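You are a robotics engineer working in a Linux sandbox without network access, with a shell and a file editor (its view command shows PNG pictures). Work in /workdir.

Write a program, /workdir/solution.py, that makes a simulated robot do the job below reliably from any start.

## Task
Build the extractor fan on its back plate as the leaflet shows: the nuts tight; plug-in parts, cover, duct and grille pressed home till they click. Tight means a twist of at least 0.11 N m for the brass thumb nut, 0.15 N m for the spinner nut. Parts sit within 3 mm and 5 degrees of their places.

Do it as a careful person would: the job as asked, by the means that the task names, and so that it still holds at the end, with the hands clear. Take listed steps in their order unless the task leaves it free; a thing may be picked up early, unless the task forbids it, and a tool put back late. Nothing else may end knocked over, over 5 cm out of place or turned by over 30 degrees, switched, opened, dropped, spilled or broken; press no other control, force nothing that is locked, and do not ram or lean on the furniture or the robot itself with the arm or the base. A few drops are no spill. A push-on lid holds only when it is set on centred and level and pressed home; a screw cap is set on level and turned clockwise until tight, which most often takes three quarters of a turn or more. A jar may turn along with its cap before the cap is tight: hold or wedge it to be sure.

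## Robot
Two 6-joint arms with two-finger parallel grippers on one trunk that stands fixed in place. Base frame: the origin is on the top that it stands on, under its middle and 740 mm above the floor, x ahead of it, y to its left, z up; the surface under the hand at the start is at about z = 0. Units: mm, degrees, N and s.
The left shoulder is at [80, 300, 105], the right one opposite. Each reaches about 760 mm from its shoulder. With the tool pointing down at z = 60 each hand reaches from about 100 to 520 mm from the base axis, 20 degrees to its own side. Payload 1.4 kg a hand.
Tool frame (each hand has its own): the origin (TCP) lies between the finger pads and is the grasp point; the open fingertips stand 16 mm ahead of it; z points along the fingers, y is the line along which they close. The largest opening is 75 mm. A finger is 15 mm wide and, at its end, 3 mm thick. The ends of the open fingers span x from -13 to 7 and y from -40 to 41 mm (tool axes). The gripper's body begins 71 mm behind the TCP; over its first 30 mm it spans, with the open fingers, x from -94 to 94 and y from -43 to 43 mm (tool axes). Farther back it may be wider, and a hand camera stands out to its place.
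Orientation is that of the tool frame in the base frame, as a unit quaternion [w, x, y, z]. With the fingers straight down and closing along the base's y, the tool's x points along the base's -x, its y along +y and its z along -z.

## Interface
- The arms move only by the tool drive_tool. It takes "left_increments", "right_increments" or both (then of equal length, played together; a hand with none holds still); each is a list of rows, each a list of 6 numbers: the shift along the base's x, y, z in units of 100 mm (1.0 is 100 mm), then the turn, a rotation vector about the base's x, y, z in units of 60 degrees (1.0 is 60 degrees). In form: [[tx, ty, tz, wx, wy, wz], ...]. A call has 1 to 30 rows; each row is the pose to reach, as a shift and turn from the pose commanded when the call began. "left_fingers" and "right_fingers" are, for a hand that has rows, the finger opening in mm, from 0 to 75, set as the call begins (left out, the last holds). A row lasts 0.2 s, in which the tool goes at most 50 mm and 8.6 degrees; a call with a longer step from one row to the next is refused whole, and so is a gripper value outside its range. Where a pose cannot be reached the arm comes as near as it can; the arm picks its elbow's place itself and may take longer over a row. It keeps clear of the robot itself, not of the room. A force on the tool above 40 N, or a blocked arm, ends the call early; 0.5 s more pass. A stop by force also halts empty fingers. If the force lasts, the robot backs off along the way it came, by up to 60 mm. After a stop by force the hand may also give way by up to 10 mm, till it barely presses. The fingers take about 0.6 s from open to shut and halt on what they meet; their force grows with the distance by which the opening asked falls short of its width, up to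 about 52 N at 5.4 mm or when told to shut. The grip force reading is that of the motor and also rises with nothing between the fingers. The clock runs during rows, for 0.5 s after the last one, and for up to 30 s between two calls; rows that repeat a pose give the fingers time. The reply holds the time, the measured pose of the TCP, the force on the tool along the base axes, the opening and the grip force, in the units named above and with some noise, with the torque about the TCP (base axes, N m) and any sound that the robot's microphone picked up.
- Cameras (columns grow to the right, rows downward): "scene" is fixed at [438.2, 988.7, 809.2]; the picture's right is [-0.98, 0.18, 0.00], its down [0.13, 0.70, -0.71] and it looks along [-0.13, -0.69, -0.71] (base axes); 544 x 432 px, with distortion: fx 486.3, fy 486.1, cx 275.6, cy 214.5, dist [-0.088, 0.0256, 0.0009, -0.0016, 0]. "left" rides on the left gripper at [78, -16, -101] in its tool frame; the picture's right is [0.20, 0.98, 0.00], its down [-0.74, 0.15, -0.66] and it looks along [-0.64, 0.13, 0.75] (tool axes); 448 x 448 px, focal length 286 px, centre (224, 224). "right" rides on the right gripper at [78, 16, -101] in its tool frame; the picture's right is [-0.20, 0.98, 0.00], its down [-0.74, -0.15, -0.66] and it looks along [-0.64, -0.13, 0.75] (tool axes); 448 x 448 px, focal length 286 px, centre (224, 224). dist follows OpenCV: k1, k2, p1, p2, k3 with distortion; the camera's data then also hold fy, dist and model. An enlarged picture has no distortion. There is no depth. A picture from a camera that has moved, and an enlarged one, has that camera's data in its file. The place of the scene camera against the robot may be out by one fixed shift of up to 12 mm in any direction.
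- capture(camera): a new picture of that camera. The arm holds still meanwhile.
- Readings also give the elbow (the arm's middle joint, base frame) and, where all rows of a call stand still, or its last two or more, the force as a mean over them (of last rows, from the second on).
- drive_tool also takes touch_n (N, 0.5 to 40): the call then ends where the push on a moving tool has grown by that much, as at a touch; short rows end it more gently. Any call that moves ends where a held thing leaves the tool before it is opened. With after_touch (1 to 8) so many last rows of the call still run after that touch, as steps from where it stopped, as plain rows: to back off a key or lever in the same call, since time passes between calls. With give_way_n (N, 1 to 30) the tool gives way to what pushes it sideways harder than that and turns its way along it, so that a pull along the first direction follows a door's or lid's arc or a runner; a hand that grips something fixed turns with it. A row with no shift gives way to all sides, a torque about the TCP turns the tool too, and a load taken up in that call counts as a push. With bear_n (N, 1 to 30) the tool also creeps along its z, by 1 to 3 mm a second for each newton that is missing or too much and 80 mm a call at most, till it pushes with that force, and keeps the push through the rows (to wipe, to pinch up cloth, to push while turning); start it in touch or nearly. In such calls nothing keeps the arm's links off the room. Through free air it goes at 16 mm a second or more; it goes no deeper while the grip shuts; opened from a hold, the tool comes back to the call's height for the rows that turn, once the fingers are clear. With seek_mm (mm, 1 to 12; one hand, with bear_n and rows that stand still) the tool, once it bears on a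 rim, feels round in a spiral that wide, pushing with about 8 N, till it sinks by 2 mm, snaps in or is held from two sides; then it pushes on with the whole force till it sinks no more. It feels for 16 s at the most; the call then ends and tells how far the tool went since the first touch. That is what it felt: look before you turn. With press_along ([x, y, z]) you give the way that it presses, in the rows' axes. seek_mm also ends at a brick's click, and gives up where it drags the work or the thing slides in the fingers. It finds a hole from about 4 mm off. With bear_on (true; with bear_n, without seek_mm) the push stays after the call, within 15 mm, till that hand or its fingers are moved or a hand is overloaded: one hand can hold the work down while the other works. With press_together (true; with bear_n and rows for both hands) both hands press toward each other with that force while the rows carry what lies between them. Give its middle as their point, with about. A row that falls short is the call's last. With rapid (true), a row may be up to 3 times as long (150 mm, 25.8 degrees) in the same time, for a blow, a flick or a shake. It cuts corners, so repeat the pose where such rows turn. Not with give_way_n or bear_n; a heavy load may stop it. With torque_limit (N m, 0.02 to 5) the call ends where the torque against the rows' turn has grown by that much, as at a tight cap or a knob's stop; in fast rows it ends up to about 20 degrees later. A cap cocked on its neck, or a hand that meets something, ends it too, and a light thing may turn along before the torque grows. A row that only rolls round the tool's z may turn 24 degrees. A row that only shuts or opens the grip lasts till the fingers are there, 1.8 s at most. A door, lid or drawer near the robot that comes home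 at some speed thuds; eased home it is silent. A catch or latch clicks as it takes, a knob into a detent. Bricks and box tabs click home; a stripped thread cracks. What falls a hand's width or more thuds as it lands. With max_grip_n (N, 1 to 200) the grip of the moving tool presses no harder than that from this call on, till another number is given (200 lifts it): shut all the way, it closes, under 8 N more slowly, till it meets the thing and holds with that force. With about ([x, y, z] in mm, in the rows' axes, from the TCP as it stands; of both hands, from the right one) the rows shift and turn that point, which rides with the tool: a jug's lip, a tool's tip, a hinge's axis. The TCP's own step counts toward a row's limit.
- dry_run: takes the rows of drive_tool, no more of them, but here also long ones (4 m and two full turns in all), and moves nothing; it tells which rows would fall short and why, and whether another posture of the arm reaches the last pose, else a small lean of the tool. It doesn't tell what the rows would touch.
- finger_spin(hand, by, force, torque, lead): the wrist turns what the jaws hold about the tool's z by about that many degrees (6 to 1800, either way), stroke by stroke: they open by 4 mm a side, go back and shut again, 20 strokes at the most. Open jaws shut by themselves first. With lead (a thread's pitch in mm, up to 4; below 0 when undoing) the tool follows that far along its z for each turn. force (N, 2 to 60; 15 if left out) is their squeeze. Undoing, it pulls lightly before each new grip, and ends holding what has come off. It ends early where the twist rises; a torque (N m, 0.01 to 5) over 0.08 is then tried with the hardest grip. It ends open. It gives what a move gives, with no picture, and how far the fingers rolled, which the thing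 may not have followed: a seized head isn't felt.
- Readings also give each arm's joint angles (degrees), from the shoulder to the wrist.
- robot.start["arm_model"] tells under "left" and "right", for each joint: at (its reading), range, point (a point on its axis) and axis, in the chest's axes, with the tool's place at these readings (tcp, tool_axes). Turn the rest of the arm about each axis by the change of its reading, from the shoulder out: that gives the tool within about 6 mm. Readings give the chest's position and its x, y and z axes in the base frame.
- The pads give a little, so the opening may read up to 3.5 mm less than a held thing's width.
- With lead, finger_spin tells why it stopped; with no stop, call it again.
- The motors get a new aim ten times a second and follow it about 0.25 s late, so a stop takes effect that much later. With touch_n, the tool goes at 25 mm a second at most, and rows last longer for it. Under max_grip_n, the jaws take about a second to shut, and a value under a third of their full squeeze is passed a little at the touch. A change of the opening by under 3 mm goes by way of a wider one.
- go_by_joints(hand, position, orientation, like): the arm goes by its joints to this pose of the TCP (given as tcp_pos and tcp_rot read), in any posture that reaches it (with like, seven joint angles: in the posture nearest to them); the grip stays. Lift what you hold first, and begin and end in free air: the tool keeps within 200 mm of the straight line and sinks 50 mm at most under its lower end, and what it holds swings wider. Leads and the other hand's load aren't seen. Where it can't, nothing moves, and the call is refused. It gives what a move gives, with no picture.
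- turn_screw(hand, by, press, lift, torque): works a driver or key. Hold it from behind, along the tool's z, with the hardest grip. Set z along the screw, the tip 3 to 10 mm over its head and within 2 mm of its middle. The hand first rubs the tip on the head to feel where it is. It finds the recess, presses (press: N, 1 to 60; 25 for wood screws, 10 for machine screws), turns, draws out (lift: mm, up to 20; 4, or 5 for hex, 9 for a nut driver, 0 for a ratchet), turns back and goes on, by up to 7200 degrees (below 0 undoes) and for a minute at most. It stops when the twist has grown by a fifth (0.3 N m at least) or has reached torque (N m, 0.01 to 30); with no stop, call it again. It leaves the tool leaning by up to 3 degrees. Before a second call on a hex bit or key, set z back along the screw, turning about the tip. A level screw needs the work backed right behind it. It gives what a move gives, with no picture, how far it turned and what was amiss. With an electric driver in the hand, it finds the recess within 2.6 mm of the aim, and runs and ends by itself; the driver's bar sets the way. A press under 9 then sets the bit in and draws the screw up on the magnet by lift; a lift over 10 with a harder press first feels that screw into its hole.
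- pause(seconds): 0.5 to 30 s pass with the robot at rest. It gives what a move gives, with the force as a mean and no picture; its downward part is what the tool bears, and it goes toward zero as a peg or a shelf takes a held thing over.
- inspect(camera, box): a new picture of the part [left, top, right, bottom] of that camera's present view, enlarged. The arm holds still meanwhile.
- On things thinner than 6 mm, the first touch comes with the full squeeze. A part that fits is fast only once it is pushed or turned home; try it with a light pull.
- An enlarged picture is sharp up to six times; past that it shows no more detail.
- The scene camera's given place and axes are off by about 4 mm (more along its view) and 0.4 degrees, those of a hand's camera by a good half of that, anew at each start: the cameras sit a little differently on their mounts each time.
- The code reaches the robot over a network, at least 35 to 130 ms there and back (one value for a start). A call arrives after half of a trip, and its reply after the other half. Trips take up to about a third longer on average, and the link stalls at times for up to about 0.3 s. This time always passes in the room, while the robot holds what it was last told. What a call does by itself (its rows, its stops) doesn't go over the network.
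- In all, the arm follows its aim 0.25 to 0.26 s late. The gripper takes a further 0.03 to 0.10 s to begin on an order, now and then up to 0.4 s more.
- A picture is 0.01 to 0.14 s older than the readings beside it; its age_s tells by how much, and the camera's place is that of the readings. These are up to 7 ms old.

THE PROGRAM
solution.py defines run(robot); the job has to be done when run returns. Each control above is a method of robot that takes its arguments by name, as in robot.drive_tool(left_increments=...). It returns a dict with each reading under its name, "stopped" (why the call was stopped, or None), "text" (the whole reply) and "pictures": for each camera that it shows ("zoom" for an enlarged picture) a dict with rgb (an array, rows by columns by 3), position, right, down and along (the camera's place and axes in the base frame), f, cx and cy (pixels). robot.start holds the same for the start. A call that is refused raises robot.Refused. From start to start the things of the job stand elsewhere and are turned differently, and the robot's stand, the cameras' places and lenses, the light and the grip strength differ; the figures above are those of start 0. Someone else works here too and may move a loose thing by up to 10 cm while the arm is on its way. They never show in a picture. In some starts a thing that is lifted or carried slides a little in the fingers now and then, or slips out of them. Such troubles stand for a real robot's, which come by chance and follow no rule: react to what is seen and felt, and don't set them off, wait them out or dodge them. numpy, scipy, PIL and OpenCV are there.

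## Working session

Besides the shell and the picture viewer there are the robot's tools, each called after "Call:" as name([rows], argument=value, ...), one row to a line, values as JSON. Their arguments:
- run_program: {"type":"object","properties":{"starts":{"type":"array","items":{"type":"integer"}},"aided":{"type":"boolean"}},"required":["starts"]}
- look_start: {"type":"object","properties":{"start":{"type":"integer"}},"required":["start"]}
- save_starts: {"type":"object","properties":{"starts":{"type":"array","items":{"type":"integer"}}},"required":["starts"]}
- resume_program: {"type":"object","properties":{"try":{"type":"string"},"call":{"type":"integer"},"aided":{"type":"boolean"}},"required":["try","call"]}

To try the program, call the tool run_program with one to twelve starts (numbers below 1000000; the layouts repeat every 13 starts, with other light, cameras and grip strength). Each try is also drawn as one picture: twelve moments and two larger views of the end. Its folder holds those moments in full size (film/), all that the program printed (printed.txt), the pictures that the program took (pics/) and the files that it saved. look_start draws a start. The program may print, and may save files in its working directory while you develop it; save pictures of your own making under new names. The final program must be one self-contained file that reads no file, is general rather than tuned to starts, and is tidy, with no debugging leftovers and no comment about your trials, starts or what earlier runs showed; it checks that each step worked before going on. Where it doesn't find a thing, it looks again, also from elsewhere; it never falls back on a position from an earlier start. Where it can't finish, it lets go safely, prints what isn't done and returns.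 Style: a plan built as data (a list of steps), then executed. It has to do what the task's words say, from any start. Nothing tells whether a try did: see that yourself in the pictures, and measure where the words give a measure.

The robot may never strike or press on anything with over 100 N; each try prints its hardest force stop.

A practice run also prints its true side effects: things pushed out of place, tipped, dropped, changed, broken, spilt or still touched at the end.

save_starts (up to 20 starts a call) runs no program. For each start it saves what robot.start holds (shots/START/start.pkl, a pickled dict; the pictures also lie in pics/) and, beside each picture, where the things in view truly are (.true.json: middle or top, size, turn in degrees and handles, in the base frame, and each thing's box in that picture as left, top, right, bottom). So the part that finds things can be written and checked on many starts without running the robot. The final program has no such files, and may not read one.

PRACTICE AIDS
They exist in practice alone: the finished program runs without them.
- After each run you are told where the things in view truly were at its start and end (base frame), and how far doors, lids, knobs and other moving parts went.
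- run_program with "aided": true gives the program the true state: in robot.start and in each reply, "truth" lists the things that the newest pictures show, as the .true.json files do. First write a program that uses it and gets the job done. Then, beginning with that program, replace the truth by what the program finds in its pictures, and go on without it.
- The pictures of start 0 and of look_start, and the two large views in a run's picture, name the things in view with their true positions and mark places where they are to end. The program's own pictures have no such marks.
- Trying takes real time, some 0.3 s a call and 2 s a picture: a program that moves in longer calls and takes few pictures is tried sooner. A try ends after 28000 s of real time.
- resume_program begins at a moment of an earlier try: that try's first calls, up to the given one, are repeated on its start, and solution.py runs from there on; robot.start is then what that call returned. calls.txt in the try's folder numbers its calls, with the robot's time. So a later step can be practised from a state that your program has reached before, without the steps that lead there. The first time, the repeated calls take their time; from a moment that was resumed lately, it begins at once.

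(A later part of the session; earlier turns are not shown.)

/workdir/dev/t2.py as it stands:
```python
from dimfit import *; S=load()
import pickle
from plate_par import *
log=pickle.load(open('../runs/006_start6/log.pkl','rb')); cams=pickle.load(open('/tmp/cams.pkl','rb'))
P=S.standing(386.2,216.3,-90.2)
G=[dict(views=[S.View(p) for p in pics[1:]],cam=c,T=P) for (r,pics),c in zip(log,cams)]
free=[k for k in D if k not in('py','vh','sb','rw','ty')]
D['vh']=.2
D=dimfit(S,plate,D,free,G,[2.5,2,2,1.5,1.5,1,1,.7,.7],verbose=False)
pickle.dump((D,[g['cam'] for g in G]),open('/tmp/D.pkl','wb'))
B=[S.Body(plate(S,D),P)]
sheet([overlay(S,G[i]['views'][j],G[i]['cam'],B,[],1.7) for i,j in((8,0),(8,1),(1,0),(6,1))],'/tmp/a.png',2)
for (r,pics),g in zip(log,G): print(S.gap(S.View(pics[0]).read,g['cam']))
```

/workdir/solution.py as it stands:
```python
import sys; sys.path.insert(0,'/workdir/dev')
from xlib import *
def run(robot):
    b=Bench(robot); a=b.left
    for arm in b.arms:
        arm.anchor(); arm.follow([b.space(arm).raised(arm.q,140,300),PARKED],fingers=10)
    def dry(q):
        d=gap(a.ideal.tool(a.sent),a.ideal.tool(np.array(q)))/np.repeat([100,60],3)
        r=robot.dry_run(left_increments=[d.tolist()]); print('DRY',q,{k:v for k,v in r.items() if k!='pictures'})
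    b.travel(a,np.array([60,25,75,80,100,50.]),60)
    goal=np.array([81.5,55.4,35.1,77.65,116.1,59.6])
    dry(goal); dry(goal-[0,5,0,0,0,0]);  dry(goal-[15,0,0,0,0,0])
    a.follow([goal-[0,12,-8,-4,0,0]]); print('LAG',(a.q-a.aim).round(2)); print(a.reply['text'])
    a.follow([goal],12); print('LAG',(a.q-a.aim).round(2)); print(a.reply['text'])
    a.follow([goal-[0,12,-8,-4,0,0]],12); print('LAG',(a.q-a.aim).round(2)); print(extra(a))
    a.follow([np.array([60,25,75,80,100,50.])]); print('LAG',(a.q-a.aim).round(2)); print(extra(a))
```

```bash
cd /workdir; cat src/k_handling.py; cat src/m_plan.py
```

```text
# ---------------------------------------------------------------------------------------------- handling

SLIPS = [np.array([x, 0, z, 0, swing, 0.0]) for x, z, swing in
         ((0, 0, 0), (0, 5, 0), (0, -4, 0), (5, 0, 0), (-5, 0, 0), (0, 0, 10), (0, 0, -10))]


def limit_cost(q):
    """Grows as joints come near their limits."""
    return np.maximum(0, 10 - room_of(q)).sum() + abs(q[5]) / 25


def way_cost(space, poses, least):
    """The cost of passing through some poses of the tool; infinite if one is out of reach or has too little room."""
    joints = [space.arm.chain.solve(T, 3.0) for T in poses]
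    if any(q is None for q in joints):
        return np.inf
    clear = np.inf
    for q in joints:
        clear = min(clear, space.measure(q)[0])
        if clear < least:
            return np.inf
    return max(limit_cost(q) for q in joints) + 40 / (clear + 1)


class Handler(Surveyor):
    """Picks parts up and puts them down."""

    def grip_cost(self, arm, part, grip, but=(), least=3.0):
        poses = [grip.on(part.T, grip.back * share) for share in (0, 0.5, 1)]
        return grip.cost + way_cost(self.space(arm, grip.opening, [part, *but], loaded=False), poses, least)

    def choose_grip(self, arm, part, onward=lambda grip: 0.0, but=()):
        """The best grip on a loose part, or None; onward tells the cost of what is to follow with a grip."""
        best, least = None, np.inf
        for grip in grips_of(part.kind):
            if grip.cost >= least:
                break
            if arm.chain.solve(grip.on(part.T)) is None or not grip.fits or grip.cost + onward(grip) >= least:
                continue
            cost = onward(grip) + self.grip_cost(arm, part, grip, but)
            if cost < least:
                best, least = grip, cost
        if best:
            space = replace(self.space(arm, best.opening, but=[part, *but]), load=Body(part.kind.model, inverse(best.T)))
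            if space.route(arm.chain.solve(best.on(part.T, best.back)), PARKED) is None:
                return None
        return best

    def choose_hand(self, part, but=()):
        """The arm that grips a part best, and its grip."""
        options = [(arm, self.choose_grip(arm, part, but=but)) for arm in self.arms]
        return min((option for option in options if option[1]), key=lambda option: option[1].cost, default=(None, None))

    def fit_held(self, arm, view, others, prior, spans, start=None):
        """Fits the held part to a picture. Gives its pose in the tool's frame, and the match."""
        tool, T = arm.tool, arm.held.T if start is None else start
        result = fit([view], arm.camera, [Body(arm.held.kind.model, tool @ T)], [self.hand(arm)] + others,
                     tool @ pose(T[:3, 3]), prior, spans)
        return inverse(tool) @ result.move @ tool @ T, result.match

    def watch_held(self, arm, view, others):
        """Follows the held part if it has slid or swung between the fingers."""
        self.check_hold(arm)
        held = arm.held
        match = self.fit_held(arm, view, others, [0.01] * 6, [0.8])[1]
        if match < 0.7 * held.merit:
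            T, better = max((self.fit_held(arm, view, others, [4, 1, 4, 0.5, 8, 0.5], [4, 2.5, 1.5, 1, 0.6], twist(start) @ held.T)
                             for start in SLIPS), key=lambda option: option[1])
            if better > max(0.75 * held.merit, match + 0.2):
                held.T, held.merit = T, better

    def held_view(self, arm):
        corners = arm.held.kind.model.corners
        return self.close_view(arm, carry(arm.tool @ arm.held.T, np.vstack([corners - 5, corners + 5])))

    def pick(self, arm, part, grip):
        """Grips a loose part and lifts it clear."""
        name = part.kind.name
        self.travel(arm, arm.chain.solve(grip.on(part.T, grip.back), 1.0), grip.opening)
        T, result = self.measure_loose(arm, part, 14)
        there = result.match > 0.55
        if there:
            part.T, part.merit = standing(*T[:2, 3], yaw_of(T if part.kind.period else part.T)), 1.0
        else:
            part.merit, self.unseen = LIKELY, np.maximum(self.unseen, 3 * around(part.T[:3, 3], 70))
        self.notice(self.look(arm))
        if not there or part not in self.loose:
            raise Trouble(f"the {name} is not where it was")
        part.merit = 0.7
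        if self.grip_cost(arm, part, grip, least=0.5) == np.inf:
            raise Trouble(f"there is no room to grip the {name}")
        T = shifted(part.T, Z * T[2, 3])
        self.slide(arm, shifted(grip.on(T), Z * 3))
        arm.lower(arm.trim(grip.on(T), np.array([0, 0, TIP - 4]), 0.6, lean=0.7, turn_within=1.0, above=2.0))
        arm.grip(grip.width + 3, 2)
        arm.grip(0, 4, max_grip_n=200)
        arm.hold = grip
        if not max(1.2, grip.width - 5) < arm.opening < grip.width + 3:
            part.merit, self.unseen = LIKELY, np.maximum(self.unseen, 3 * around(part.T[:3, 3], 50))
            self.let_go(arm, grip.opening)
            raise Trouble(f"the fingers have missed the {name}")
        arm.held = Part(part.kind, inverse(arm.tool) @ T @ grip.askew, 0.8)
        arm.held.T[1, 3] = inverse(grip.T)[1, 3]
        self.loose.remove(part)
        self.slide(arm, backed(arm.tool, grip.back))
        view, others = self.held_view(arm), self.scenery(unsure=True)
        arm.held.T, match = self.fit_held(arm, view, others, [3, 1.5, 2, 0.7, 1.5, 1.5], [4, 2.5, 1.5, 1, 0.6])
        self.watch_held(arm, view, others)
        arm.held.merit = max(match, 0.5)

    def let_go(self, arm, opening):
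        """Opens the fingers and draws them back."""
        arm.relax()
        arm.held = None
        arm.grip(max(arm.opening, arm.hold.width) + 1, 3)
        arm.grip(opening, 2)
        self.slide(arm, backed(arm.tool, arm.hold.back))

    def free_spots(self, kind):
        """Places on the table that both hands reach, the roomiest first."""
        spots = [np.array([x, y, 0.0]) for x in range(200, 421, 20) for y in range(-100, 161, 20)]
        things = self.scenery()
        room = [distance_to(things, spot + Z * np.array([[4.0], [20.0]]), limit=130) for spot in spots]
        merit = [min(r - kind.model.high[1], 70) - 0.4 * max(0, norm(s - self.left.chain.base) - 380)
                 - 0.2 * max(0, norm(s - self.right.chain.base) - 400) for s, r in zip(spots, room)]
        return [spots[k] for k in np.argsort(merit)[::-1] if room[k] > kind.model.high[1] + 15]

    def choose_spot(self, arm, suits):
        """The held part as it would stand on the best free spot where it suits."""
        held, grip = arm.held, arm.hold
        space = self.space(arm, grip.opening, loaded=False)
        for spot in self.free_spots(held.kind)[:60]:
            places = [standing(*spot[:2], yaw) for yaw in range(0, 360, 15)]
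            costs = [way_cost(space, [backed(T @ inverse(held.T), grip.back * s) for s in (0, 1)], 8.0) for T in places]
            for k in np.argsort(costs)[:4]:
                part = Part(held.kind, places[k], 0.7)
                if costs[k] < np.inf and suits(part):
                    return part
        raise Trouble(f"there is no free spot for the {held.kind.name}")

    def put_down(self, arm, suits=lambda part: True):
        """Stands the held part on a free spot where it suits."""
        held, grip = arm.held, arm.hold
        part = self.choose_spot(arm, suits)
        self.travel(arm, arm.chain.solve(backed(part.T @ inverse(held.T), grip.back), 1.0))
        self.watch_held(arm, self.held_view(arm), self.scenery(unsure=True))
        self.notice(self.look(arm))
        goal = part.T @ inverse(held.T)
        if way_cost(self.space(arm, grip.opening), [goal], 2.0) == np.inf:
            raise Trouble(f"the spot for the {held.kind.name} will not do")
        self.slide(arm, shifted(goal, Z * 3))
        arm.lower(arm.trim(shifted(goal, -2 * Z), held.T[:3, 3], 3.0, lean=1.0, turn_within=3.0, above=5.0))
        self.check_hold(arm)
        rest = arm.tool @ held.T
        part.T = standing(*rest[:2, 3], yaw_of(rest))
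        self.loose.append(part)
        self.let_go(arm, grip.opening)

    def bring_near(self, part, suits, patience=2):
        """Moves a loose part to a free spot where it suits; parts that are in the way of the hand go first."""
        self.park(self.left)
        arm, grip = self.choose_hand(part)
        if grip is None and patience:
            arm, grip = self.choose_hand(part, but=self.loose)
            for other in [other for other in self.loose if grip and other is not part]:
                if self.grip_cost(arm, part, grip, [rest for rest in self.loose if rest is not other]) == np.inf:
                    self.bring_near(other, lambda moved: norm(moved.T[:2, 3] - part.T[:2, 3]) > 150, patience - 1)
            arm, grip = self.choose_hand(part)
        if grip is None:
            raise Trouble(f"no hand can grip the {part.kind.name}")
        self.park(self.other(arm))
        self.pick(arm, part, grip)
        self.put_down(arm, suits)
        self.park(self.right)


# ---------------------------------------------------------------------------------------------- the job

PLAN = [
    *(Step("grommet", stud + DECK * Z, 35, 25, "lay") for stud in STUDS),
    Step("motor", (0, 0, DECK + 2), 33, 15, "lay"),
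    *(Step("thumb nut", stud + (DECK + 13) * Z, 24, 12, "screw", thread=6, pitch=1.0, twist=0.11) for stud in STUDS),
    Step("damp sensor", (SOCKET_X, -40, DECK), 18, 6.3, "press"),
    Step("timer", (SOCKET_X, 0, DECK), 18, 6.3, "press"),
    Step("capacitor", (SOCKET_X, 40, DECK), 18, 6.3, "press"),
    Step("cover", (SOCKET_X, 0, DECK), 42, 4.6, "press"),
    Step("impeller", (0, 0, DECK + 38), 51, 42, "lay", onto="motor"),
    Step("spinner nut", (0, 0, DECK + 68), 21, 12, "screw", onto="motor", thread=7, pitch=1.25, twist=0.15),
    Step("duct", (0, 0, DECK), 96, 6, "press"),
    Step("grille", (0, 0, DECK + 84.2), 18, 7.8, "press"),
]


def run(robot):
    fitter, left_to_do = Fitter(robot), list(PLAN)
    try:
        fitter.survey()
        while left_to_do:
            fitter.carry_out(left_to_do[0])
            print("fitted:", left_to_do.pop(0).name)
    except (Trouble, robot.Refused) as trouble:
        print(f"Stopped: {trouble}. Not done: {', '.join(step.name for step in left_to_do)}.")
    fitter.withdraw()
```

```bash
cd /workdir; cat src/l_fitting.py; cat dev/wrap.py
```

```text
# ---------------------------------------------------------------------------------------------- fitting

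@dataclass(eq=False)
class Step:
    """One part to fit, with its foot at a place in the plate's frame.

    It comes straight down from `start` mm over its seat, and meets its guide at `entry` mm. The guide belongs to
    the plate, or to the fitted part `onto`. Then it is laid, pressed till it clicks, or screwed down a thread of
    some length and pitch till it holds a twist (N m).
    """
    name: str
    at: tuple
    start: float
    entry: float
    finish: str
    onto: str = None
    thread: float = 0.0
    pitch: float = 1.0
    twist: float = 0.0

    @property
    def kind(self):
        return KINDS[self.name]

    @property
    def seat(self):
        return pose(self.at)


SCREW_TILT = -15  # A hand that leans so has its wrist over the nut, and turns it with the wrist alone.

WRIST_DRAG = 0.09  # N m that the wrist's own friction adds to a twist

# Where a part feels for its guide, along and across the camera's line of sight.
PROBES = ((0, 0), (0.8, 0), (-0.8, 0), (0, 0.8), (0, -0.8), (1.7, 0), (-1.7, 0))


def screw_yaw(T):
    """The turn about the vertical of a tool that leans as it does for screwing."""
    return yaw_of(T @ pose(R=turn(Y * SCREW_TILT) @ DOWN).T)


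class Fitter(Handler):
    """Brings parts home on the plate with the left hand. `work` is the plate's pose as that hand sees it just now."""

    def stroke_range(self, step, axis, grip):
        """The longest range of yaw, from its counter-clockwise end, through which a grip can turn a nut."""
        space = self.space(self.left, grip.width + 9, loaded=False)
        yaws = np.arange(0, 360, 4)
        free = [way_cost(space, [axis @ standing(0, 0, yaw - screw_yaw(grip.T), h) @ grip.T for h in (0, step.thread)], 2.5) < np.inf
                for yaw in yaws]
        lengths = [next(n for n in range(len(yaws)) if not free[k - n]) for k in range(len(yaws))]
        first = yaws[np.argmax(lengths)]
        return first, first - 4 * (max(lengths) - 1)

    def seating(self, step):
        """A function that gives, for a grip, the least cost of fitting the part with it and the part's pose for that."""
        known = {}
        if step.finish == "screw":
            leaning = next(grip for grip in grips_of(step.kind) if grip.tilt == SCREW_TILT)
            first, last = self.stroke_range(step, self.plate @ step.seat, leaning)

        def cost_of(T, grip):
            key = (T[:3].round(1) + 0.0).tobytes()
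            if key not in known:
                poses = [shifted(self.plate @ T, Z * h) for h in (0, step.entry, step.start)]
                known[key] = way_cost(self.space(self.left, grip.width + 8, loaded=False),
                                      poses + [backed(poses[0], grip.back)], 1.5)
            return known[key]

        @lru_cache(None)
        def best(grip):
            seats = [step.seat @ standing(0, 0, yaw) for yaw in np.arange(0, 360, step.kind.period or 12)]
            if step.finish == "screw":
                seats = [seat for seat in seats
                         if grip.tilt == SCREW_TILT and (first - screw_yaw(seat @ grip.T)) % 360 < first - last]
            if abs(grip.tilt) > 31 or abs(yaw_of(grip.askew)) > 1:
                seats = []
            return min(((cost_of(seat @ grip.T, grip), seat) for seat in seats), key=lambda option: option[0],
                       default=(np.inf, None))

        return best

    def fetch(self, step):
        """Gets a part into the left hand, by way of a free spot if need be. Gives the pose that it is to have."""
        seating = self.seating(step)

        def direct(part):
            return self.choose_grip(self.left, part, lambda grip: seating(grip)[0])

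        for _ in range(3):
            parts = self.find(step.kind)
            self.park(self.right)
            for part in parts:
                grip = direct(part)
                if grip:
                    self.pick(self.left, part, grip)
                    return seating(grip)[1]
            self.bring_near(min(parts, key=lambda part: min(norm(part.T[:3, 3] - arm.chain.base) for arm in self.arms)), direct)
        raise Trouble(f"the left hand cannot take the {step.name}")

    def sight(self, step, seat, doubt):
        """Fits the plate, whose place is in doubt by so many mm, to new pictures. Gives the pictures."""
        arm = self.left
        corners, entry = step.kind.model.corners, self.work @ seat @ pose(Z * step.entry)
        points = carry(entry, corners * (1, 1, 0)), carry(arm.tool @ arm.held.T if arm.held else self.work @ seat, corners)
        views = [arm.picture(), self.close_view(arm, np.vstack(points))]
        found = fit(views, arm.camera, [Body(PLATE, self.work)], self.hiding() + [part.body(self.work, True) for part in self.fitted],
                    entry, doubt * np.repeat([1, 0.27], 3), [2 * doubt, 1.5, 1.2, 0.8])
        if found.match > 0.55:
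            self.work = found.move @ self.work
        if arm.held:
            self.watch_held(arm, views[1], [Body(PLATE, self.work)] + [part.body(self.work) for part in self.fitted])
        return views

    def hiding(self):
        arm = self.left
        return [self.hand(arm)] + [part.body(unsure=True) for part in self.loose] + ([arm.held.body(arm.tool, True)] if arm.held else [])

    def fit_fitted(self, part, views, doubt):
        """Fits a part on the plate to some pictures. Gives its pose in the plate's frame, and the fit."""
        rest = [Body(PLATE, self.work)] + [other.body(self.work) for other in self.fitted if other is not part]
        found = fit(views, self.left.camera, [part.body(self.work)], self.hiding() + rest, self.work @ part.T, doubt, [2, 1.2, 0.8])
        return inverse(self.work) @ found.move @ self.work @ part.T, found

    def over(self, seat, height):
        """The tool's pose at which the held part stands at a height over a seat; a round part may keep its turn."""
        held, seat = self.left.held, self.work @ seat
        yaw = 0 if held.kind.period else yaw_of(inverse(seat) @ self.left.tool @ held.T)
        return seat @ standing(0, 0, yaw, height) @ inverse(held.T)

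    def height(self, seat):
        return (inverse(self.work @ seat) @ self.left.tool @ self.left.held.T)[2, 3]

    def bear_down(self, seat, height, force):
        """Pushes the held part toward a height over its seat."""
        arm = self.left
        goal = arm.chain.solve(self.over(seat, height), -1.0)
        if goal is None:
            raise Trouble(f"the {arm.held.kind.name} cannot be pushed down")
        self.check_move(arm, arm.push(goal, -force * Z, arm.held.T[:3, 3], 4 + int(abs(self.height(seat) - height) / 4)))

    def approach(self, step, seat):
        """Brings the held part close over its guide. Gives its seat, which follows the part that it goes onto."""
        arm, self.work = self.left, self.plate
        self.travel(arm, arm.chain.solve(shifted(self.plate @ seat, Z * step.start) @ inverse(arm.held.T), 0.5))
        views = self.sight(step, seat, 2.0)
        for guide in (part for part in self.fitted if part.kind.name == step.onto):
            T, found = self.fit_fitted(guide, views, [0.7, 0.7, 0.1, 0.1, 0.1, 1.0])
            if found.match > 0.5 and found.count > 60:
                guide.T = T
            seat = shifted(seat, (guide.T[:3, 3] - seat[:3, 3]) * (1, 1, 0))
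        if step.start > step.entry + 20:
            self.slide(arm, self.over(seat, step.entry + 14), 10.0)
            self.sight(step, seat, 1.5)
        return seat

    def sink(self, step, seat):
        """Pushes the held part down from the mouth of its guide. Gives whether it went as far as it should."""
        if step.finish == "press":
            for force in (4, 8, 12, 17, 24):
                if self.left.clicks or force > 12 and self.height(seat) > step.entry - 3:
                    break
                self.bear_down(seat, 0, force)
            return self.left.clicks > 0
        for height in sorted({max(step.entry - 8, step.thread), step.thread}, reverse=True):
            self.bear_down(seat, height, 3)
            if self.height(seat) > height + 1 + step.entry / 5:
                return False
        return True

    def insert(self, step, seat):
        """Sets the held part into its guide and pushes it down; where it stands on the rim, it tries a little aside."""
        arm, arm.clicks = self.left, 0
        sight = unit(carry(inverse(self.work), arm.camera[:3, 3]) * (1, 1, 0) - seat[:3, 3] * (1, 1, 0))
        for along, across in PROBES:
            aim = shifted(seat, along * sight + across * np.cross(Z, sight))
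            self.slide(arm, self.over(aim, step.entry + 5), 8.0)
            for _ in range(2):
                self.sight(step, seat, 0.8)
                shoulder = arm.trim(self.over(aim, step.entry), arm.held.T[:3, 3], 0.25, above=4.0)
            arm.lower(shoulder + 1.3)
            if self.sink(step, seat):
                return
            arm.relax()
        self.slide(arm, self.over(seat, step.start), 8.0)
        raise Trouble(f"the {step.name} does not go in")

    def screw(self, step, seat):
        """Turns the held nut down by long strokes, gripped too lightly to do harm, and tightens it by short, firm ones."""
        arm, grip, axis = self.left, self.left.hold, self.work @ pose(seat[:3, 3])
        opening, (first, last) = grip.width + 9, self.stroke_range(step, axis, grip)
        arm.held = None

        def yaw():
            return first + 30 - (first + 30 - screw_yaw(inverse(axis) @ arm.tool)) % 360

        def stroke(end, spin, fingers, wait=4, **options):
            """Turns the hand about the nut. Gives how far it turned clockwise, and the twist that it ended with."""
            start, height = yaw(), max(0, step.thread - step.pitch * turned / 360)
            path = [arm.chain.solve(axis @ standing(0, 0, angle - screw_yaw(grip.T), height) @ grip.T, -1.0)
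                    for angle in np.linspace(start, end, int(abs(end - start) / 4) + 2)]
            path = [q + arm.strain(-1.5 * Z * (fingers == 0), np.zeros(3), q) for q in path if q is not None]
            rows = arm.rows_along(path, 50, spin)
            if arm.drive(path[:1] * wait + rows + rows[-1:] * 2, fingers, **options):
                arm.grip(opening)
                arm.anchor()
            return start - yaw(), arm.reply["left_moment"][2] - WRIST_DRAG

        turned, due, misses, twists = 0, 360 * step.thread / step.pitch - 15, 0, []
        while turned < 720 * step.thread / step.pitch and misses < 3:
            if turned < due - 10:
                by, twist = stroke(max(last, yaw() - due + turned), 7.4, 0, max_grip_n=3800 * step.twist / grip.width)
                due, twists = turned if twist > 0.7 * step.twist else due, []
            else:
                by, twist = stroke(yaw() - (5 if twists and twists[-1] > step.twist else 10), 3, 0, 0 if twists else 6, max_grip_n=200)
                twists.append(twist)
            turned += by
            held = abs(arm.opening - grip.width) < 5
            if held and twists and (twist > 2 * step.twist or len(twists) > 4 and min(twists[-5:]) > 1.3 * step.twist):
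                return
            if len(twists) > 7 and max(twists[-4:]) < 0.6 * step.twist:
                due = turned + 180
            if not held:
                due, misses = turned, misses + 1
            if not held or yaw() < last + (10 if twists else 40):
                stroke(first, 11, opening, rapid=True)
                twists = []
        self.let_go(arm, opening)
        raise Trouble(f"the {step.name} does not get tight")

    def confirm(self, step, part):
        """Looks whether a part that has been let go sits in its place."""
        self.fitted.append(part)
        views = self.sight(step, part.T, 1.5)
        T, found = self.fit_fitted(part, views, [1, 1, 1, 0.5, 0.5, 3])

    def install(self, step):
        arm = self.left
        seat = self.approach(step, self.fetch(step))
        self.insert(step, seat)
        part = Part(step.kind, standing(*seat[:2, 3], yaw_of(inverse(self.work) @ arm.tool @ arm.held.T), seat[2, 3]))
        if step.finish == "screw":
            self.screw(step, seat)
        self.let_go(arm, arm.hold.width + 9)
        self.confirm(step, part)

    def empty_hands(self):
        for arm in self.arms:
            if arm.held:
                self.put_down(arm)

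    def carry_out(self, step):
        """Fits one part; after a mishap it starts afresh."""
        for _ in range(10):
            try:
                self.empty_hands()
                return self.install(step)
            except (Trouble, self.robot.Refused) as trouble:
                print(f"{step.name}: {trouble}")
        raise Trouble(f"the {step.name} cannot be fitted")

    def withdraw(self):
        """Puts down what is held, and takes the hands away from the work."""
        for action in (self.empty_hands, self.empty_hands, lambda: self.park(self.left), lambda: self.park(self.right)):
            try:
                action()
            except (Trouble, self.robot.Refused) as trouble:
                print(trouble)
"""Logging around the program: log.txt, dNNN.pkl (fits, drawn on demand by dev/d.py), states."""
from xlib import *
import traceback
G=dict(clock=0,n=0,pics=0,calls=0,b=None); fits=[]
def log(*a):
    with open('log.txt','a') as f: print('%5.0f'%G['clock'],*a,file=f)
def r1(v,n=1): return np.round(np.asarray(v,float),n)+0.0
def hook(cls,name):
    old=getattr(cls,name)
    def deco(f):
        setattr(cls,name,lambda *a,**k:f(old,*a,**k)); return f
    return deco
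@hook(Arm,'note')
def _(old,a,reply):
    old(a,reply); G['clock']=reply['clock']; G['calls']+=1; e=extra(a)
    if e and G['calls']>2 or reply.get('stopped'): log('      reply',a.name,'w',a.opening,r1(a.tool[:3,3]),'F',reply[a.name+'_wrist_force'],'|',reply['stopped'],'|',[x[:150] for x in e])
    return reply
@hook(Arm,'picture')
def _(old,a,box=None):
    v=old(a,box); G['pics']+=1; v.no=G['pics']; return v
@hook(Arm,'pulse')
def _(old,a,step):
    q=a.q; st=a.pulse_start.copy(); old(a,step); G['pulses']=G.get('pulses',0)+1
    open('pulses.txt','a').write(json.dumps([a.name,q.tolist(),step.tolist(),(a.q-q).tolist(),st.tolist(),a.held and a.held.kind.name])+'\n')
@hook(Arm,'follow')
def _(old,a,path,*p,**k):
    q0=a.q; r=old(a,path,*p,**k)
    if not r: open('lags.txt','a').write(json.dumps([a.name,a.held and a.held.kind.name,a.q.tolist(),(a.q-path[-1]).tolist(),np.sign(path[-1]-([q0]+list(path))[-2]).tolist(),(a.strain(Z,a.held.body().middle) if a.held else np.zeros(6)).tolist(),a.held and a.held.kind.weight])+'\n')
    return r
@hook(Arm,'trim')
def _(old,a,goal,point,*p,**k):
    G['pulses']=0; r=old(a,goal,point,*p,**k); e=gap(goal@pose(point),a.tool@pose(point))
    log('    trim',G['pulses'],'pulses, off',r1(e)); return r
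@hook(S,'fit')
def _(old,views,cam,t,o,*a):
    r=old(views,cam,t,o,*a); fits.append((views,cam,[x.moved(r.move) for x in t],o,r)); del fits[:-20]
    if t[0].model is PLATE: G['plate']=r
    return r
KEY={id(m):k for k,m in MODELS.items()}|{id(PLATE):'plate',id(LEAFLET):'leaflet',id(MAST):'mast',id(ARM_FOOT):'foot'}
def dump(b,arm,views,targets):
    G['n']+=1; os.makedirs('d',exist_ok=True)
    with open('d/%03d.pkl'%G['n'],'wb') as f:
        pickle.dump(dict(pics=[v.no for v in views],cam=arm.camera,tool=arm.tool,opening=arm.opening,targets=[(KEY[id(t.model)],t.T) for t in targets],
            loose=[(p.kind.name,p.T) for p in b.loose],held=arm.held and (arm.held.kind.name,arm.held.T),work=b.work,fitted=[(p.kind.name,p.T) for p in b.fitted]),f)
    return 'd%03d'%G['n']
def listing(b): return ' '.join('%s(%.0f,%.0f|%.2f)'%(p.kind.name[:4],*p.T[:2,3],p.merit) for p in sorted(b.loose,key=lambda p:p.kind.name))
@hook(Surveyor,'look')
def _(old,b,arm):
    l=old(b,arm); log('    look',arm.name,'pic',l.view.no,r1(arm.camera[:3,3],0)); return l
@hook(Surveyor,'notice')
def _(old,b,look):
    was=list(b.loose); old(b,look); f=lambda p:'%s(%.0f,%.0f|%.2f)'%(p.kind.name,*p.T[:2,3],p.merit)
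    near=lambda p,L:any(q.kind is p.kind and norm(q.T[:2,3]-p.T[:2,3])<15 for q in L)
    new=[f(p) for p in b.loose if not near(p,was)]; gone=[f(p) for p in was if not near(p,b.loose)]
    if new or gone: log('    notice pic',look.view.no,'+',*new,'-',*gone)
@hook(Surveyor,'survey')
def _(old,b):
    G['b']=b; old(b); log('SURVEY',len(b.looks),'looks',len(b.gauge.sightings),'sightings; plate',r1(b.plate[:2,3]),r1(yaw_of(b.plate)),'leaflet',b.leaflet is not None and (r1(b.leaflet[:2,3]),r1(yaw_of(b.leaflet))),listing(b)); save(b,'survey')
@hook(Surveyor,'measure_loose')
def _(old,b,arm,part,span):
    fits.clear(); T,r=old(b,arm,part,span)
    log('   loose',part.kind.name,'m %.2f'%r.match,r.count,'moved',r1(gap(part.T,T)),dump(b,arm,fits[-1][0],[Body(part.kind.model,T)]) if fits else ''); return T,r
@hook(Handler,'pick')
def _(old,b,arm,part,grip):
    log('  pick',arm.name,part.kind.name,r1(part.T[:2,3],0),'tilt',grip.tilt,'skew',round(yaw_of(grip.askew))); old(b,arm,part,grip)
    log('   held w',arm.opening,'m %.2f'%arm.held.merit,'off',r1(gap(inverse(grip.T),arm.held.T)),dump(b,arm,fits[-1][0],[arm.held.body(arm.tool)]))
@hook(Handler,'watch_held')
def _(old,b,arm,view,others):
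    fits.clear(); T=arm.held.T; old(b,arm,view,others); G['held']=fits[0][4].match
    if len(fits)>1: log('   WATCH m %.2f'%fits[0][4].match,'best %.2f'%max(f[4].match for f in fits[1:]),'moved',r1(gap(T,arm.held.T)),dump(b,arm,[view],[arm.held.body(arm.tool)]))
@hook(Handler,'put_down')
def _(old,b,arm,*a):
    log('  put_down',arm.name,arm.held.kind.name); old(b,arm,*a); log('   put at',r1(b.loose[-1].T[:2,3],0))
@hook(Fitter,'sight')
def _(old,b,step,seat,doubt):
    w=b.work; views=old(b,step,seat,doubt); a=b.left; r=G['plate']
    d=dump(b,a,views,[Body(PLATE,b.work)]+[p.body(b.work) for p in b.fitted]+([a.held.body(a.tool)] if a.held else []))
    rel=inverse(b.work@seat)@a.tool@a.held.T if a.held else None
    log('   sight m %.2f'%r.match,r.count,'jump',r1(gap(w@seat,b.work@seat)[:3]),*(('held %.2f'%G['held'],'rel',r1(rel[:3,3]),'lean',r1(np.degrees(rel[:2,2])),'yaw %.1f'%yaw_of(rel)) if a.held else ()),d); return views
@hook(Fitter,'fit_fitted')
def _(old,b,part,views,doubt):
    T,r=old(b,part,views,doubt); log('   fitted?',part.kind.name,'m %.2f'%r.match,r.count,'off',r1(gap(part.T,T)),'sd',r1(r.spread)); return T,r
@hook(Fitter,'bear_down')
def _(old,b,seat,h,force):
    a=b.left; old(b,seat,h,force); rel=inverse(b.work@seat)@a.tool@a.held.T
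    log('   push to',h,force,'N -> rel',r1(rel[:3,3]),'F',a.reply['left_wrist_force'],'clicks',a.clicks,'w',a.opening)
@hook(Arm,'drive')
def _(old,a,aims,fingers=None,**k):
    r=old(a,aims,fingers,**k)
    if fingers==0 and not a.held and 'max_grip_n' in k and G.get('screw'): log('    stroke',k,'z %.1f'%a.tool[2,3],'q6 %.0f'%a.q[5],'w',a.opening,'g',a.reply[a.name+'_grasp_force'],'Mz',a.reply[a.name+'_moment'][2],[t for t in tru(a,'nut') if t[0][2]>30 and norm(t[0][:2]-a.tool[:2,3])<25])
    return r
@hook(Fitter,'install')
def _(old,b,step):
    log('STEP',PLAN.index(step),step.name)
    try: old(b,step)
    except (Trouble,b.robot.Refused) as e: log('TROUBLE',repr(e),[f.name for f in traceback.extract_tb(e.__traceback__) if f.name not in('_','<lambda>')]); raise
    save(b,'s%02d'%PLAN.index(step),False)
@hook(Fitter,'screw')
def _(old,b,step,seat):
    G['screw']=1
    try: old(b,step,seat)
    finally: G['screw']=0
class Stop(BaseException): pass
LIMIT=dict(clock=2300,tries=3)
@hook(Fitter,'empty_hands')
def _(old,b):
    G['tries']=G.get('tries',0)+1
    if G['clock']>LIMIT['clock']: log('TIME LIMIT'); raise Stop
    old(b)
    if G['tries']>LIMIT['tries'] and G.get('step'): raise Stop
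@hook(Fitter,'carry_out')
def _(old,b,step):
    G['tries']=0; G['step']=1
    try: old(b,step)
    except Stop:
        if G['clock']>LIMIT['clock']: raise
        log('SKIPPED',step.name); print('SKIPPED',step.name); save(b,'skip%02d'%PLAN.index(step),False)
        if step.name in('motor',): raise
    finally: G['step']=0
def go(robot):
    S.print=lambda *a:(log('PRINT',*a),'fitted' in a[0] or print(*a))
    t=time.process_time()
    try: S.run(robot)
    except Stop: pass
    except BaseException:
        log('CRASH',traceback.format_exc())
        if G['b']: save(G['b'],'crash',False)
        raise
    log('END cpu %.0f'%(time.process_time()-t),G['calls'],'calls',G['pics'],'pics',__import__('resource').getrusage(0).ru_maxrss//1024,'MB')
```

```bash
cd /workdir; ls -t dev | head -20; ls -t /tmp/*.py | head; cat dev/xlib.py dev/lib.py dev/sub.py dev/d.py; ls runs | tail -15; df -h . | tail -1
```

```text
xlib.py
__pycache__
wrap.py
u4.py
mock.py
e1.py
u3.py
u2.py
u1.py
d.py
lib.py
xlib_old.py
lags.txt
g2.py
g1.py
s5.py
s4.py
s3.py
s2.py
s1.py
/tmp/S_7151.py
/tmp/t2.py
/tmp/S_7133.py
/tmp/S_7115.py
/tmp/S_7096.py
/tmp/e1.py
/tmp/S_7047.py
/tmp/S_7017.py
/tmp/S_6999.py
/tmp/t1.py
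"""Helpers for experiments: from xlib import *"""
import sys,os,pickle,time,json; sys.path.insert(0,'/workdir/dev')
from mock import S,NAMES,lib
globals().update({k:v for k,v in vars(S).items() if not k.startswith('__')})
def truth_parts(b,layout):
    for t in json.load(open(f'/workdir/shots/{layout}/pics/000_scene.true.json'))['things']:
        T=standing(*t['centre'][:2],t['yaw'])
        if 'leaflet' in t['name']: b.leaflet=T
        else: b.loose.append(Part(KINDS[NAMES[t['name']]],T@pose((0,-11*(t['name']=='fan motor'),0)),0.8))
class P(pickle.Pickler):
    def persistent_id(s,o):
        if o is s.robot: return 'robot'
        if isinstance(o,Kind): return o.name
    def reducer_override(s,o):
        if isinstance(o,View): return (_view,(o.rgb,o.f,o.centre,o.read))
        return NotImplemented
def _view(rgb,f,c,read): return View(dict(rgb=rgb,f=f,cx=c[0]+.5,cy=c[1]+.5,position=read[:3,3],right=read[:3,0],down=read[:3,1],along=read[:3,2]))
class U(pickle.Unpickler):
    def persistent_load(s,i): return s.robot if i=='robot' else KINDS[i]
def save(b,name,looks=True):
    for a in b.arms: a.reply={k:v for k,v in a.reply.items() if k!='pictures'}
    keep=b.looks
    if not looks: b.looks=[replace(l,view=None) for l in keep]
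    with open(name+'.state','wb') as f: p=P(f); p.robot=b.robot; p.dump(b)
    b.looks=keep
def restore(robot,path):
    u=U(open(path,'rb')); u.robot=robot; b=u.load()
    r=robot.pause(seconds=0.5)
    for a in b.arms:
        q=a.q; a.note(r)
        if abs(q-a.q).max()>.25: print('restore: q differs',a.name,a.q-q)
    return b
def offline(path):
    u=U(open(path,'rb')); u.robot=None; return u.load()
def show(views,cam,targets,others,name):
    lib.sheet([lib.overlay(S,v,cam,targets,others,2) for v in views],name,2)
def extra(a): return [l for l in a.reply['text'].split('\n') if l and ('out of reach' in l or not l.startswith(('left','right','clock','chest')))]
def tru(a,name): return [(t['centre'],t['yaw'],t['tilt']) for t in a.reply.get('truth',[]) if name in t['name']]
def pic(path):
    from PIL import Image
    p=json.load(open(path.replace('.png','.json'))); p['rgb']=np.array(Image.open(path).convert('RGB')); return View(p)
def layout_of(robot):
    mine={(t['name'],tuple(t['centre'])) for t in robot.start['truth']}
    return max(range(13),key=lambda l:len(mine&{(t['name'],tuple(t['centre'])) for t in json.load(open(f'/workdir/shots/{l}/pics/000_scene.true.json'))['things']}))
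import glob,types,sys,os,numpy as np,cv2,importlib.util
from PIL import Image
def source(): return ''.join(open(f).read() for f in sorted(glob.glob('/workdir/src/*.py')))
def load():
    if 'S_mod' in sys.modules: return sys.modules['S_mod']
    path='S_src.py' if '/runs/' in os.getcwd() and os.path.exists('solution.py') and not os.path.exists('S_src.py') else '/tmp/S_%d.py'%os.getpid()
    open(path,'w').write(source()); sys.dont_write_bytecode=True
    spec=importlib.util.spec_from_file_location('S_mod',os.path.abspath(path)); m=importlib.util.module_from_spec(spec); sys.modules['S_mod']=m; spec.loader.exec_module(m); return m
np.set_printoptions(precision=2,suppress=True,linewidth=200)
def overlay(S,view,cam,targets,others,scale=1,col=(0,255,255),im=None):
    if im is None: im=cv2.resize(view.rgb,None,fx=scale,fy=scale,interpolation=cv2.INTER_CUBIC)
    e=S.expected_edges(view,cam,targets,others) if targets else None
    if e is not None and len(e.points):
        for p in e.pixels(cam)[0]:
            x,y=np.round((p+.5)*scale-.5).astype(int); im[y,x]=col
            if scale>=2: im[y-1:y+1,x-1:x+1]=col
    return im
def sheet(ims,out,cols=3):
    h=max(i.shape[0] for i in ims);w=max(i.shape[1] for i in ims);rows=-(-len(ims)//cols)
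    W=np.zeros((h*rows,w*cols,3),np.uint8)
    for k,i in enumerate(ims): W[k//cols*h:k//cols*h+i.shape[0],k%cols*w:k%cols*w+i.shape[1]]=i
    Image.fromarray(W).save(out)
def sub(f,a,b,cnt=1):
    f='/workdir/src/'+[x for x in __import__('os').listdir('/workdir/src') if x.startswith(f)][0]
    s=open(f).read(); assert a in s,(f,a); open(f,'w').write(s.replace(a,b) if cnt==0 else s.replace(a,b,cnt))
def cut(f,a,b,new=''):
    """Replaces from the start of a up to (not including) b; b=None: to the end."""
    f='/workdir/src/'+[x for x in __import__('os').listdir('/workdir/src') if x.startswith(f)][0]
    s=open(f).read(); i=s.index(a); j=len(s) if b is None else s.index(b,i+1); open(f,'w').write(s[:i]+new+s[j:]); return s[i:j]
"""python dev/d.py RUN n1 n2 ... [-w]: draws dumps (close view only unless -w) to /tmp/d.png"""
from xlib import *
import glob,re
def files(run): return sorted([f for f in glob.glob(run+'/pics/*.png') if not os.path.basename(f).startswith('000_')],key=lambda f:int(os.path.basename(f).split('_')[0]))
def model(k): return {'plate':PLATE,'leaflet':LEAFLET}.get(k) or MODELS[k]
def load(run,n):
    d=pickle.load(open(f'{run}/d/{int(n):03d}.pkl','rb')); F=files(run); d['views']=[pic(F[k-1]) for k in d['pics']]
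    d['bodies']=[Body(model(k),T) for k,T in d['targets']]; d['hand']=Body(hand_model(round(d['opening'])),d['tool'],True); return d
def gamma(v,g=.6):
    v.rgb=(255*(v.rgb/255.)**g).astype(np.uint8); return v
if __name__=='__main__':
    a=sys.argv[1:]; wide='-w' in a; raw='-r' in a; a=[x for x in a if x[0]!='-']; ims=[]; run=None
    for n in a:
        if not n.isdigit(): run='/workdir/runs/'+n; continue
        d=load(run,n)
        for v in d['views'] if wide else d['views'][-1:]:
            im=lib.overlay(S,gamma(v),d['cam'],[] if raw else d['bodies'],[d['hand']],1); im=cv2.resize(im,(448,448)); cv2.putText(im,n,(5,20),0,.7,(255,255,0),2); ims.append(im)
    lib.sheet(ims,'/tmp/d.png',min(len(ims),4 if len(ims)>6 else 3))
034_start0
034_start1
034_start4
034_start5
034_start9
035_start1
035_start10
035_start11
035_start2
035_start3
035_start5
035_start6
035_start7
035_start8
036_start10
/dev/vda        252G  5.2G   76G   7% /
```

```bash
cd /workdir; cat /tmp/t2.py; echo ------; cat dev/mock.py | head -80
```

```text
import sys; sys.path.insert(0,'/workdir/dev')
from xlib import *
import d as D
Ds=[(run,n,D.load('/workdir/runs/'+run,n)) for run,ns in (('035_start3',[33,35,36,37,38,39,42]),('035_start8',[31,32,33]),('035_start6',[48,49,50])) for n in ns]
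ims=[]
for share in (.6,.8,.9,1):
  S.vivid=lambda d:d-share*d.mean(-1,keepdims=True)
  for side,top in (((86,88,86),(100,100,98)),):
    model=Model([Round(13,0,13,top,side,bevel=.5,step=1),Round(13,13,20,top,top,top_radius=8,bevel=.5,step=1)]); print(share,side,top); row=[]
    for run,n,d in Ds:
        v=d['views'][-1]; k=[i for i,(k,T) in enumerate(d['targets']) if k=='spinner nut'][0]
        body=Body(model,d['bodies'][k].T); others=[d['hand']]+[b for i,b in enumerate(d['bodies']) if i!=k]
        if not d['held'] and len(d['bodies'])==1: body=Body(model,[T for nm,T in d['loose'] if nm=='spinner nut'][0]); body=body.moved(slid_across(v,d['cam'],[body],others,body.middle,14))
        r=fit([v],d['cam'],[body],others,pose(body.middle),[3,3,3,.3,.3,3],[4,2.5,1.5,1,.6]); T=r.move@body.T
        row.append('%d:%.2f/%d z%.1f'%(n,r.match,r.count,T[2,3]))
        if share==.9: 
            im=lib.overlay(S,v,d['cam'],[Body(model,T)],others,1,col=(255,0,0),im=(255*(v.rgb/255.)**.6).astype(np.uint8)); ims.append(im)
    print('  ',*row,sep=' | ')
lib.sheet([ims[k] for k in (0,1,2,5,8,10,11,12)],'/tmp/d.png',4)
------
"""Offline stand-in for the robot: kinematics, dead bands, ray-cast pictures. Catches crashes only."""
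import sys,json,runpy,os,time; sys.path.insert(0,'/workdir/dev')
import lib,numpy as np,cv2; S=lib.load()
from scipy.spatial.transform import Rotation
NAMES={'motor grommet':'grommet','fan motor':'motor','impeller':'impeller','brass thumb nut':'thumb nut','spinner nut':'spinner nut','motor capacitor':'capacitor','timer module':'timer','damp sensor':'damp sensor','wiring cover':'cover','fan duct':'duct','fan grille':'grille'}
def truth_bodies(truth):
    out=[]
    for t in truth:
        T=S.standing(*t['centre'][:2],t['yaw'])
        if 'leaflet' in t['name']: out.append(S.Body(S.LEAFLET,T))
        elif t['name'] in NAMES: out.append(S.Body(S.MODELS[NAMES[t['name']]],T@S.pose((0,-11*(t['name']=='fan motor'),0))))
    return out
class Robot:
    class Refused(Exception): pass
    def __init__(s,n,plate=(376,212,-92)):
        rng=np.random.default_rng(n); s.truth=json.load(open(f'/workdir/shots/{n%13}/pics/000_scene.true.json'))['things']
        s.bodies=truth_bodies(s.truth)+[S.Body(S.PLATE,S.standing(*plate)),S.Body(S.MAST,np.eye(4))]+[S.Body(S.ARM_FOOT,S.pose((60,y,0))) for y in(300,-300)]
        s.ch={h:S.Chain(h,S.FLAW_MEAN+rng.normal(size=21)*S.FLAW_SPREAD*.6) for h in('left','right')}; s.id={h:S.Chain(h) for h in s.ch}
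        s.q={h:np.array([.6,24.7,76.4,79.1,89.2,.7]) for h in s.ch}; s.cmd={h:s.id[h].tool(s.q[h]) for h in s.ch}; s.w={h:75. for h in s.ch}; s.t=0; s.calls=0
        s.held={h:None for h in s.ch}; s.text=''; s.stop=None; s.plate=S.standing(*plate); s.clicked=set(); s.mz=0.05; s.rng=rng
        s.start=s.reply(); s.start["truth"]=s.truth
    def fingers(s,h,w):
        T=s.ch[h].tool(s.q[h]); tip=S.carry(T,(0,0,12))
        if w==0 and not s.held[h]:
            for b in s.bodies:
                k=[k for k in S.KINDS.values() if k.model is b.model]
                if k and min(S.norm(S.carry(b.T,x.at)-tip) for x in k[0].holds)<11: s.held[h]=(b,S.inverse(T)@b.T,k[0]); s.w[h]=k[0].holds[0].width
        if w>0 and s.held[h]:
            b,_,k=s.held[h]; s.held[h]=None; rel=S.inverse(s.plate)@b.T
            st=[x for x in S.PLAN if x.kind is k and S.norm(rel[:2,3]-x.at[:2])<5]
            b.T=s.plate@S.standing(*st[0].at[:2],S.yaw_of(rel),st[0].at[2]) if st else S.standing(*b.T[:2,3],S.yaw_of(b.T))
        if not s.held[h]: s.w[h]=w
    def reply(s):
        s.calls+=1; r=dict(stopped=s.stop,clock=s.t,text=s.text,truth=s.truth); s.text=''; s.stop=None
        for h in s.ch:
            r.update({h+'_tcp_pos':s.id[h].tool(s.q[h])[:3,3].round(1).tolist(),h+'_joint angles':np.insert(s.q[h],2,0).round(1).tolist(),h+'_grip_width':s.w[h],h+'_grasp_force':0.,h+'_wrist_force':[0,0,0],h+'_moment':[0,0,s.mz]})
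        return r
    def step(s,h,T):
        q=s.id[h].solve(T,-.01); assert q is not None,'row out of reach'
        e=q-s.q[h]; s.q[h]=s.q[h]+np.sign(e)*np.maximum(abs(e)-S.FRICTION,0); s.t+=.2
        if s.held[h]:
            b,G,k=s.held[h]; b.T=s.ch[h].tool(s.q[h])@G; rel=S.inverse(s.plate)@b.T
            for x in S.PLAN:
                if x.kind is k and x.finish=='press' and S.norm(rel[:2,3]-x.at[:2])<2 and rel[2,3]<x.at[2]+1 and k.name not in s.clicked: s.clicked.add(k.name); s.text='heard: snap'
    def drive_tool(s,**k):
        for h in s.ch:
            rows=k.get(h+'_increments')
            if rows is None: continue
            assert 1<=len(rows)<=30; last=s.cmd[h]
            if h+'_fingers' in k: s.fingers(h,k[h+'_fingers'])
            s.mz=s.mz+.08 if k.get('max_grip_n')==200 else .05
            for r in rows:
                T=S.pose(s.cmd[h][:3,3]+np.array(r[:3])*100,S.turn(np.array(r[3:])*60)@s.cmd[h][:3,:3]); g=S.gap(last,T); last=T
                if max(S.norm(g[:3])/50,S.norm(g[3:])/8.6)>(3 if k.get('rapid') else 1): raise s.Refused(f'step too long {g}')
                s.step(h,T)
            s.cmd[h]=last
        s.t+=.6; return s.reply()
    def go_by_joints(s,hand,position,orientation,like=None):
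        s.cmd[hand]=S.pose(position,Rotation.from_quat(np.roll(orientation,-1)).as_matrix()); s.step(hand,s.cmd[hand]); return s.reply()
    def pause(s,seconds): s.t+=seconds; return s.reply()
    def render(s,h,f,c):
        cam=s.ch[h].camera(s.q[h]); u,v=np.meshgrid(np.arange(448)+.5,np.arange(448)+.5); rays=S.unit(np.stack([(u-c[0])/f,(v-c[1])/f,1+0*u],-1).reshape(-1,3))@cam[:3,:3].T
        _,t,_=S.cast(s.bodies+[S.Body(S.hand_model(round(s.w[h])),s.ch[h].tool(s.q[h]))],cam[:3,3],rays); rd=s.id[h].camera(s.q[h])
        return dict(rgb=cv2.GaussianBlur((np.exp(t)-8).reshape(448,448,3),(0,0),.6).clip(0,255).astype(np.uint8),f=f,cx=c[0],cy=c[1],position=rd[:3,3],right=rd[:3,0],down=rd[:3,1],along=rd[:3,2])
    def capture(s,camera): return dict(pictures={camera:s.render(camera,285.5,(224,224))})
    def inspect(s,camera,box):
        k=448/max(box[2]-box[0],box[3]-box[1]); return dict(pictures=dict(zoom=s.render(camera,285.5*k,((224-box[0])*k,(224-box[1])*k))))
if __name__=='__main__':
    def _p(a,step): a.robot.q[a.name]=a.robot.q[a.name]+step; a.drive([a.q+step])
    S.Arm.pulse=_p; S.STIFFNESS*=100
    d='/tmp/mock'+sys.argv[1]; os.system('rm -rf '+d); os.makedirs(d); os.chdir(d); r=Robot(int(sys.argv[1]),json.load(open('/workdir/dev/plates.json'))[str(int(sys.argv[1])%13)]); t=time.time()
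    runpy.run_path('/workdir/solution.py')['run'](r); print('mock done: sim',r.t,'calls',r.calls,'real',time.time()-t)
```

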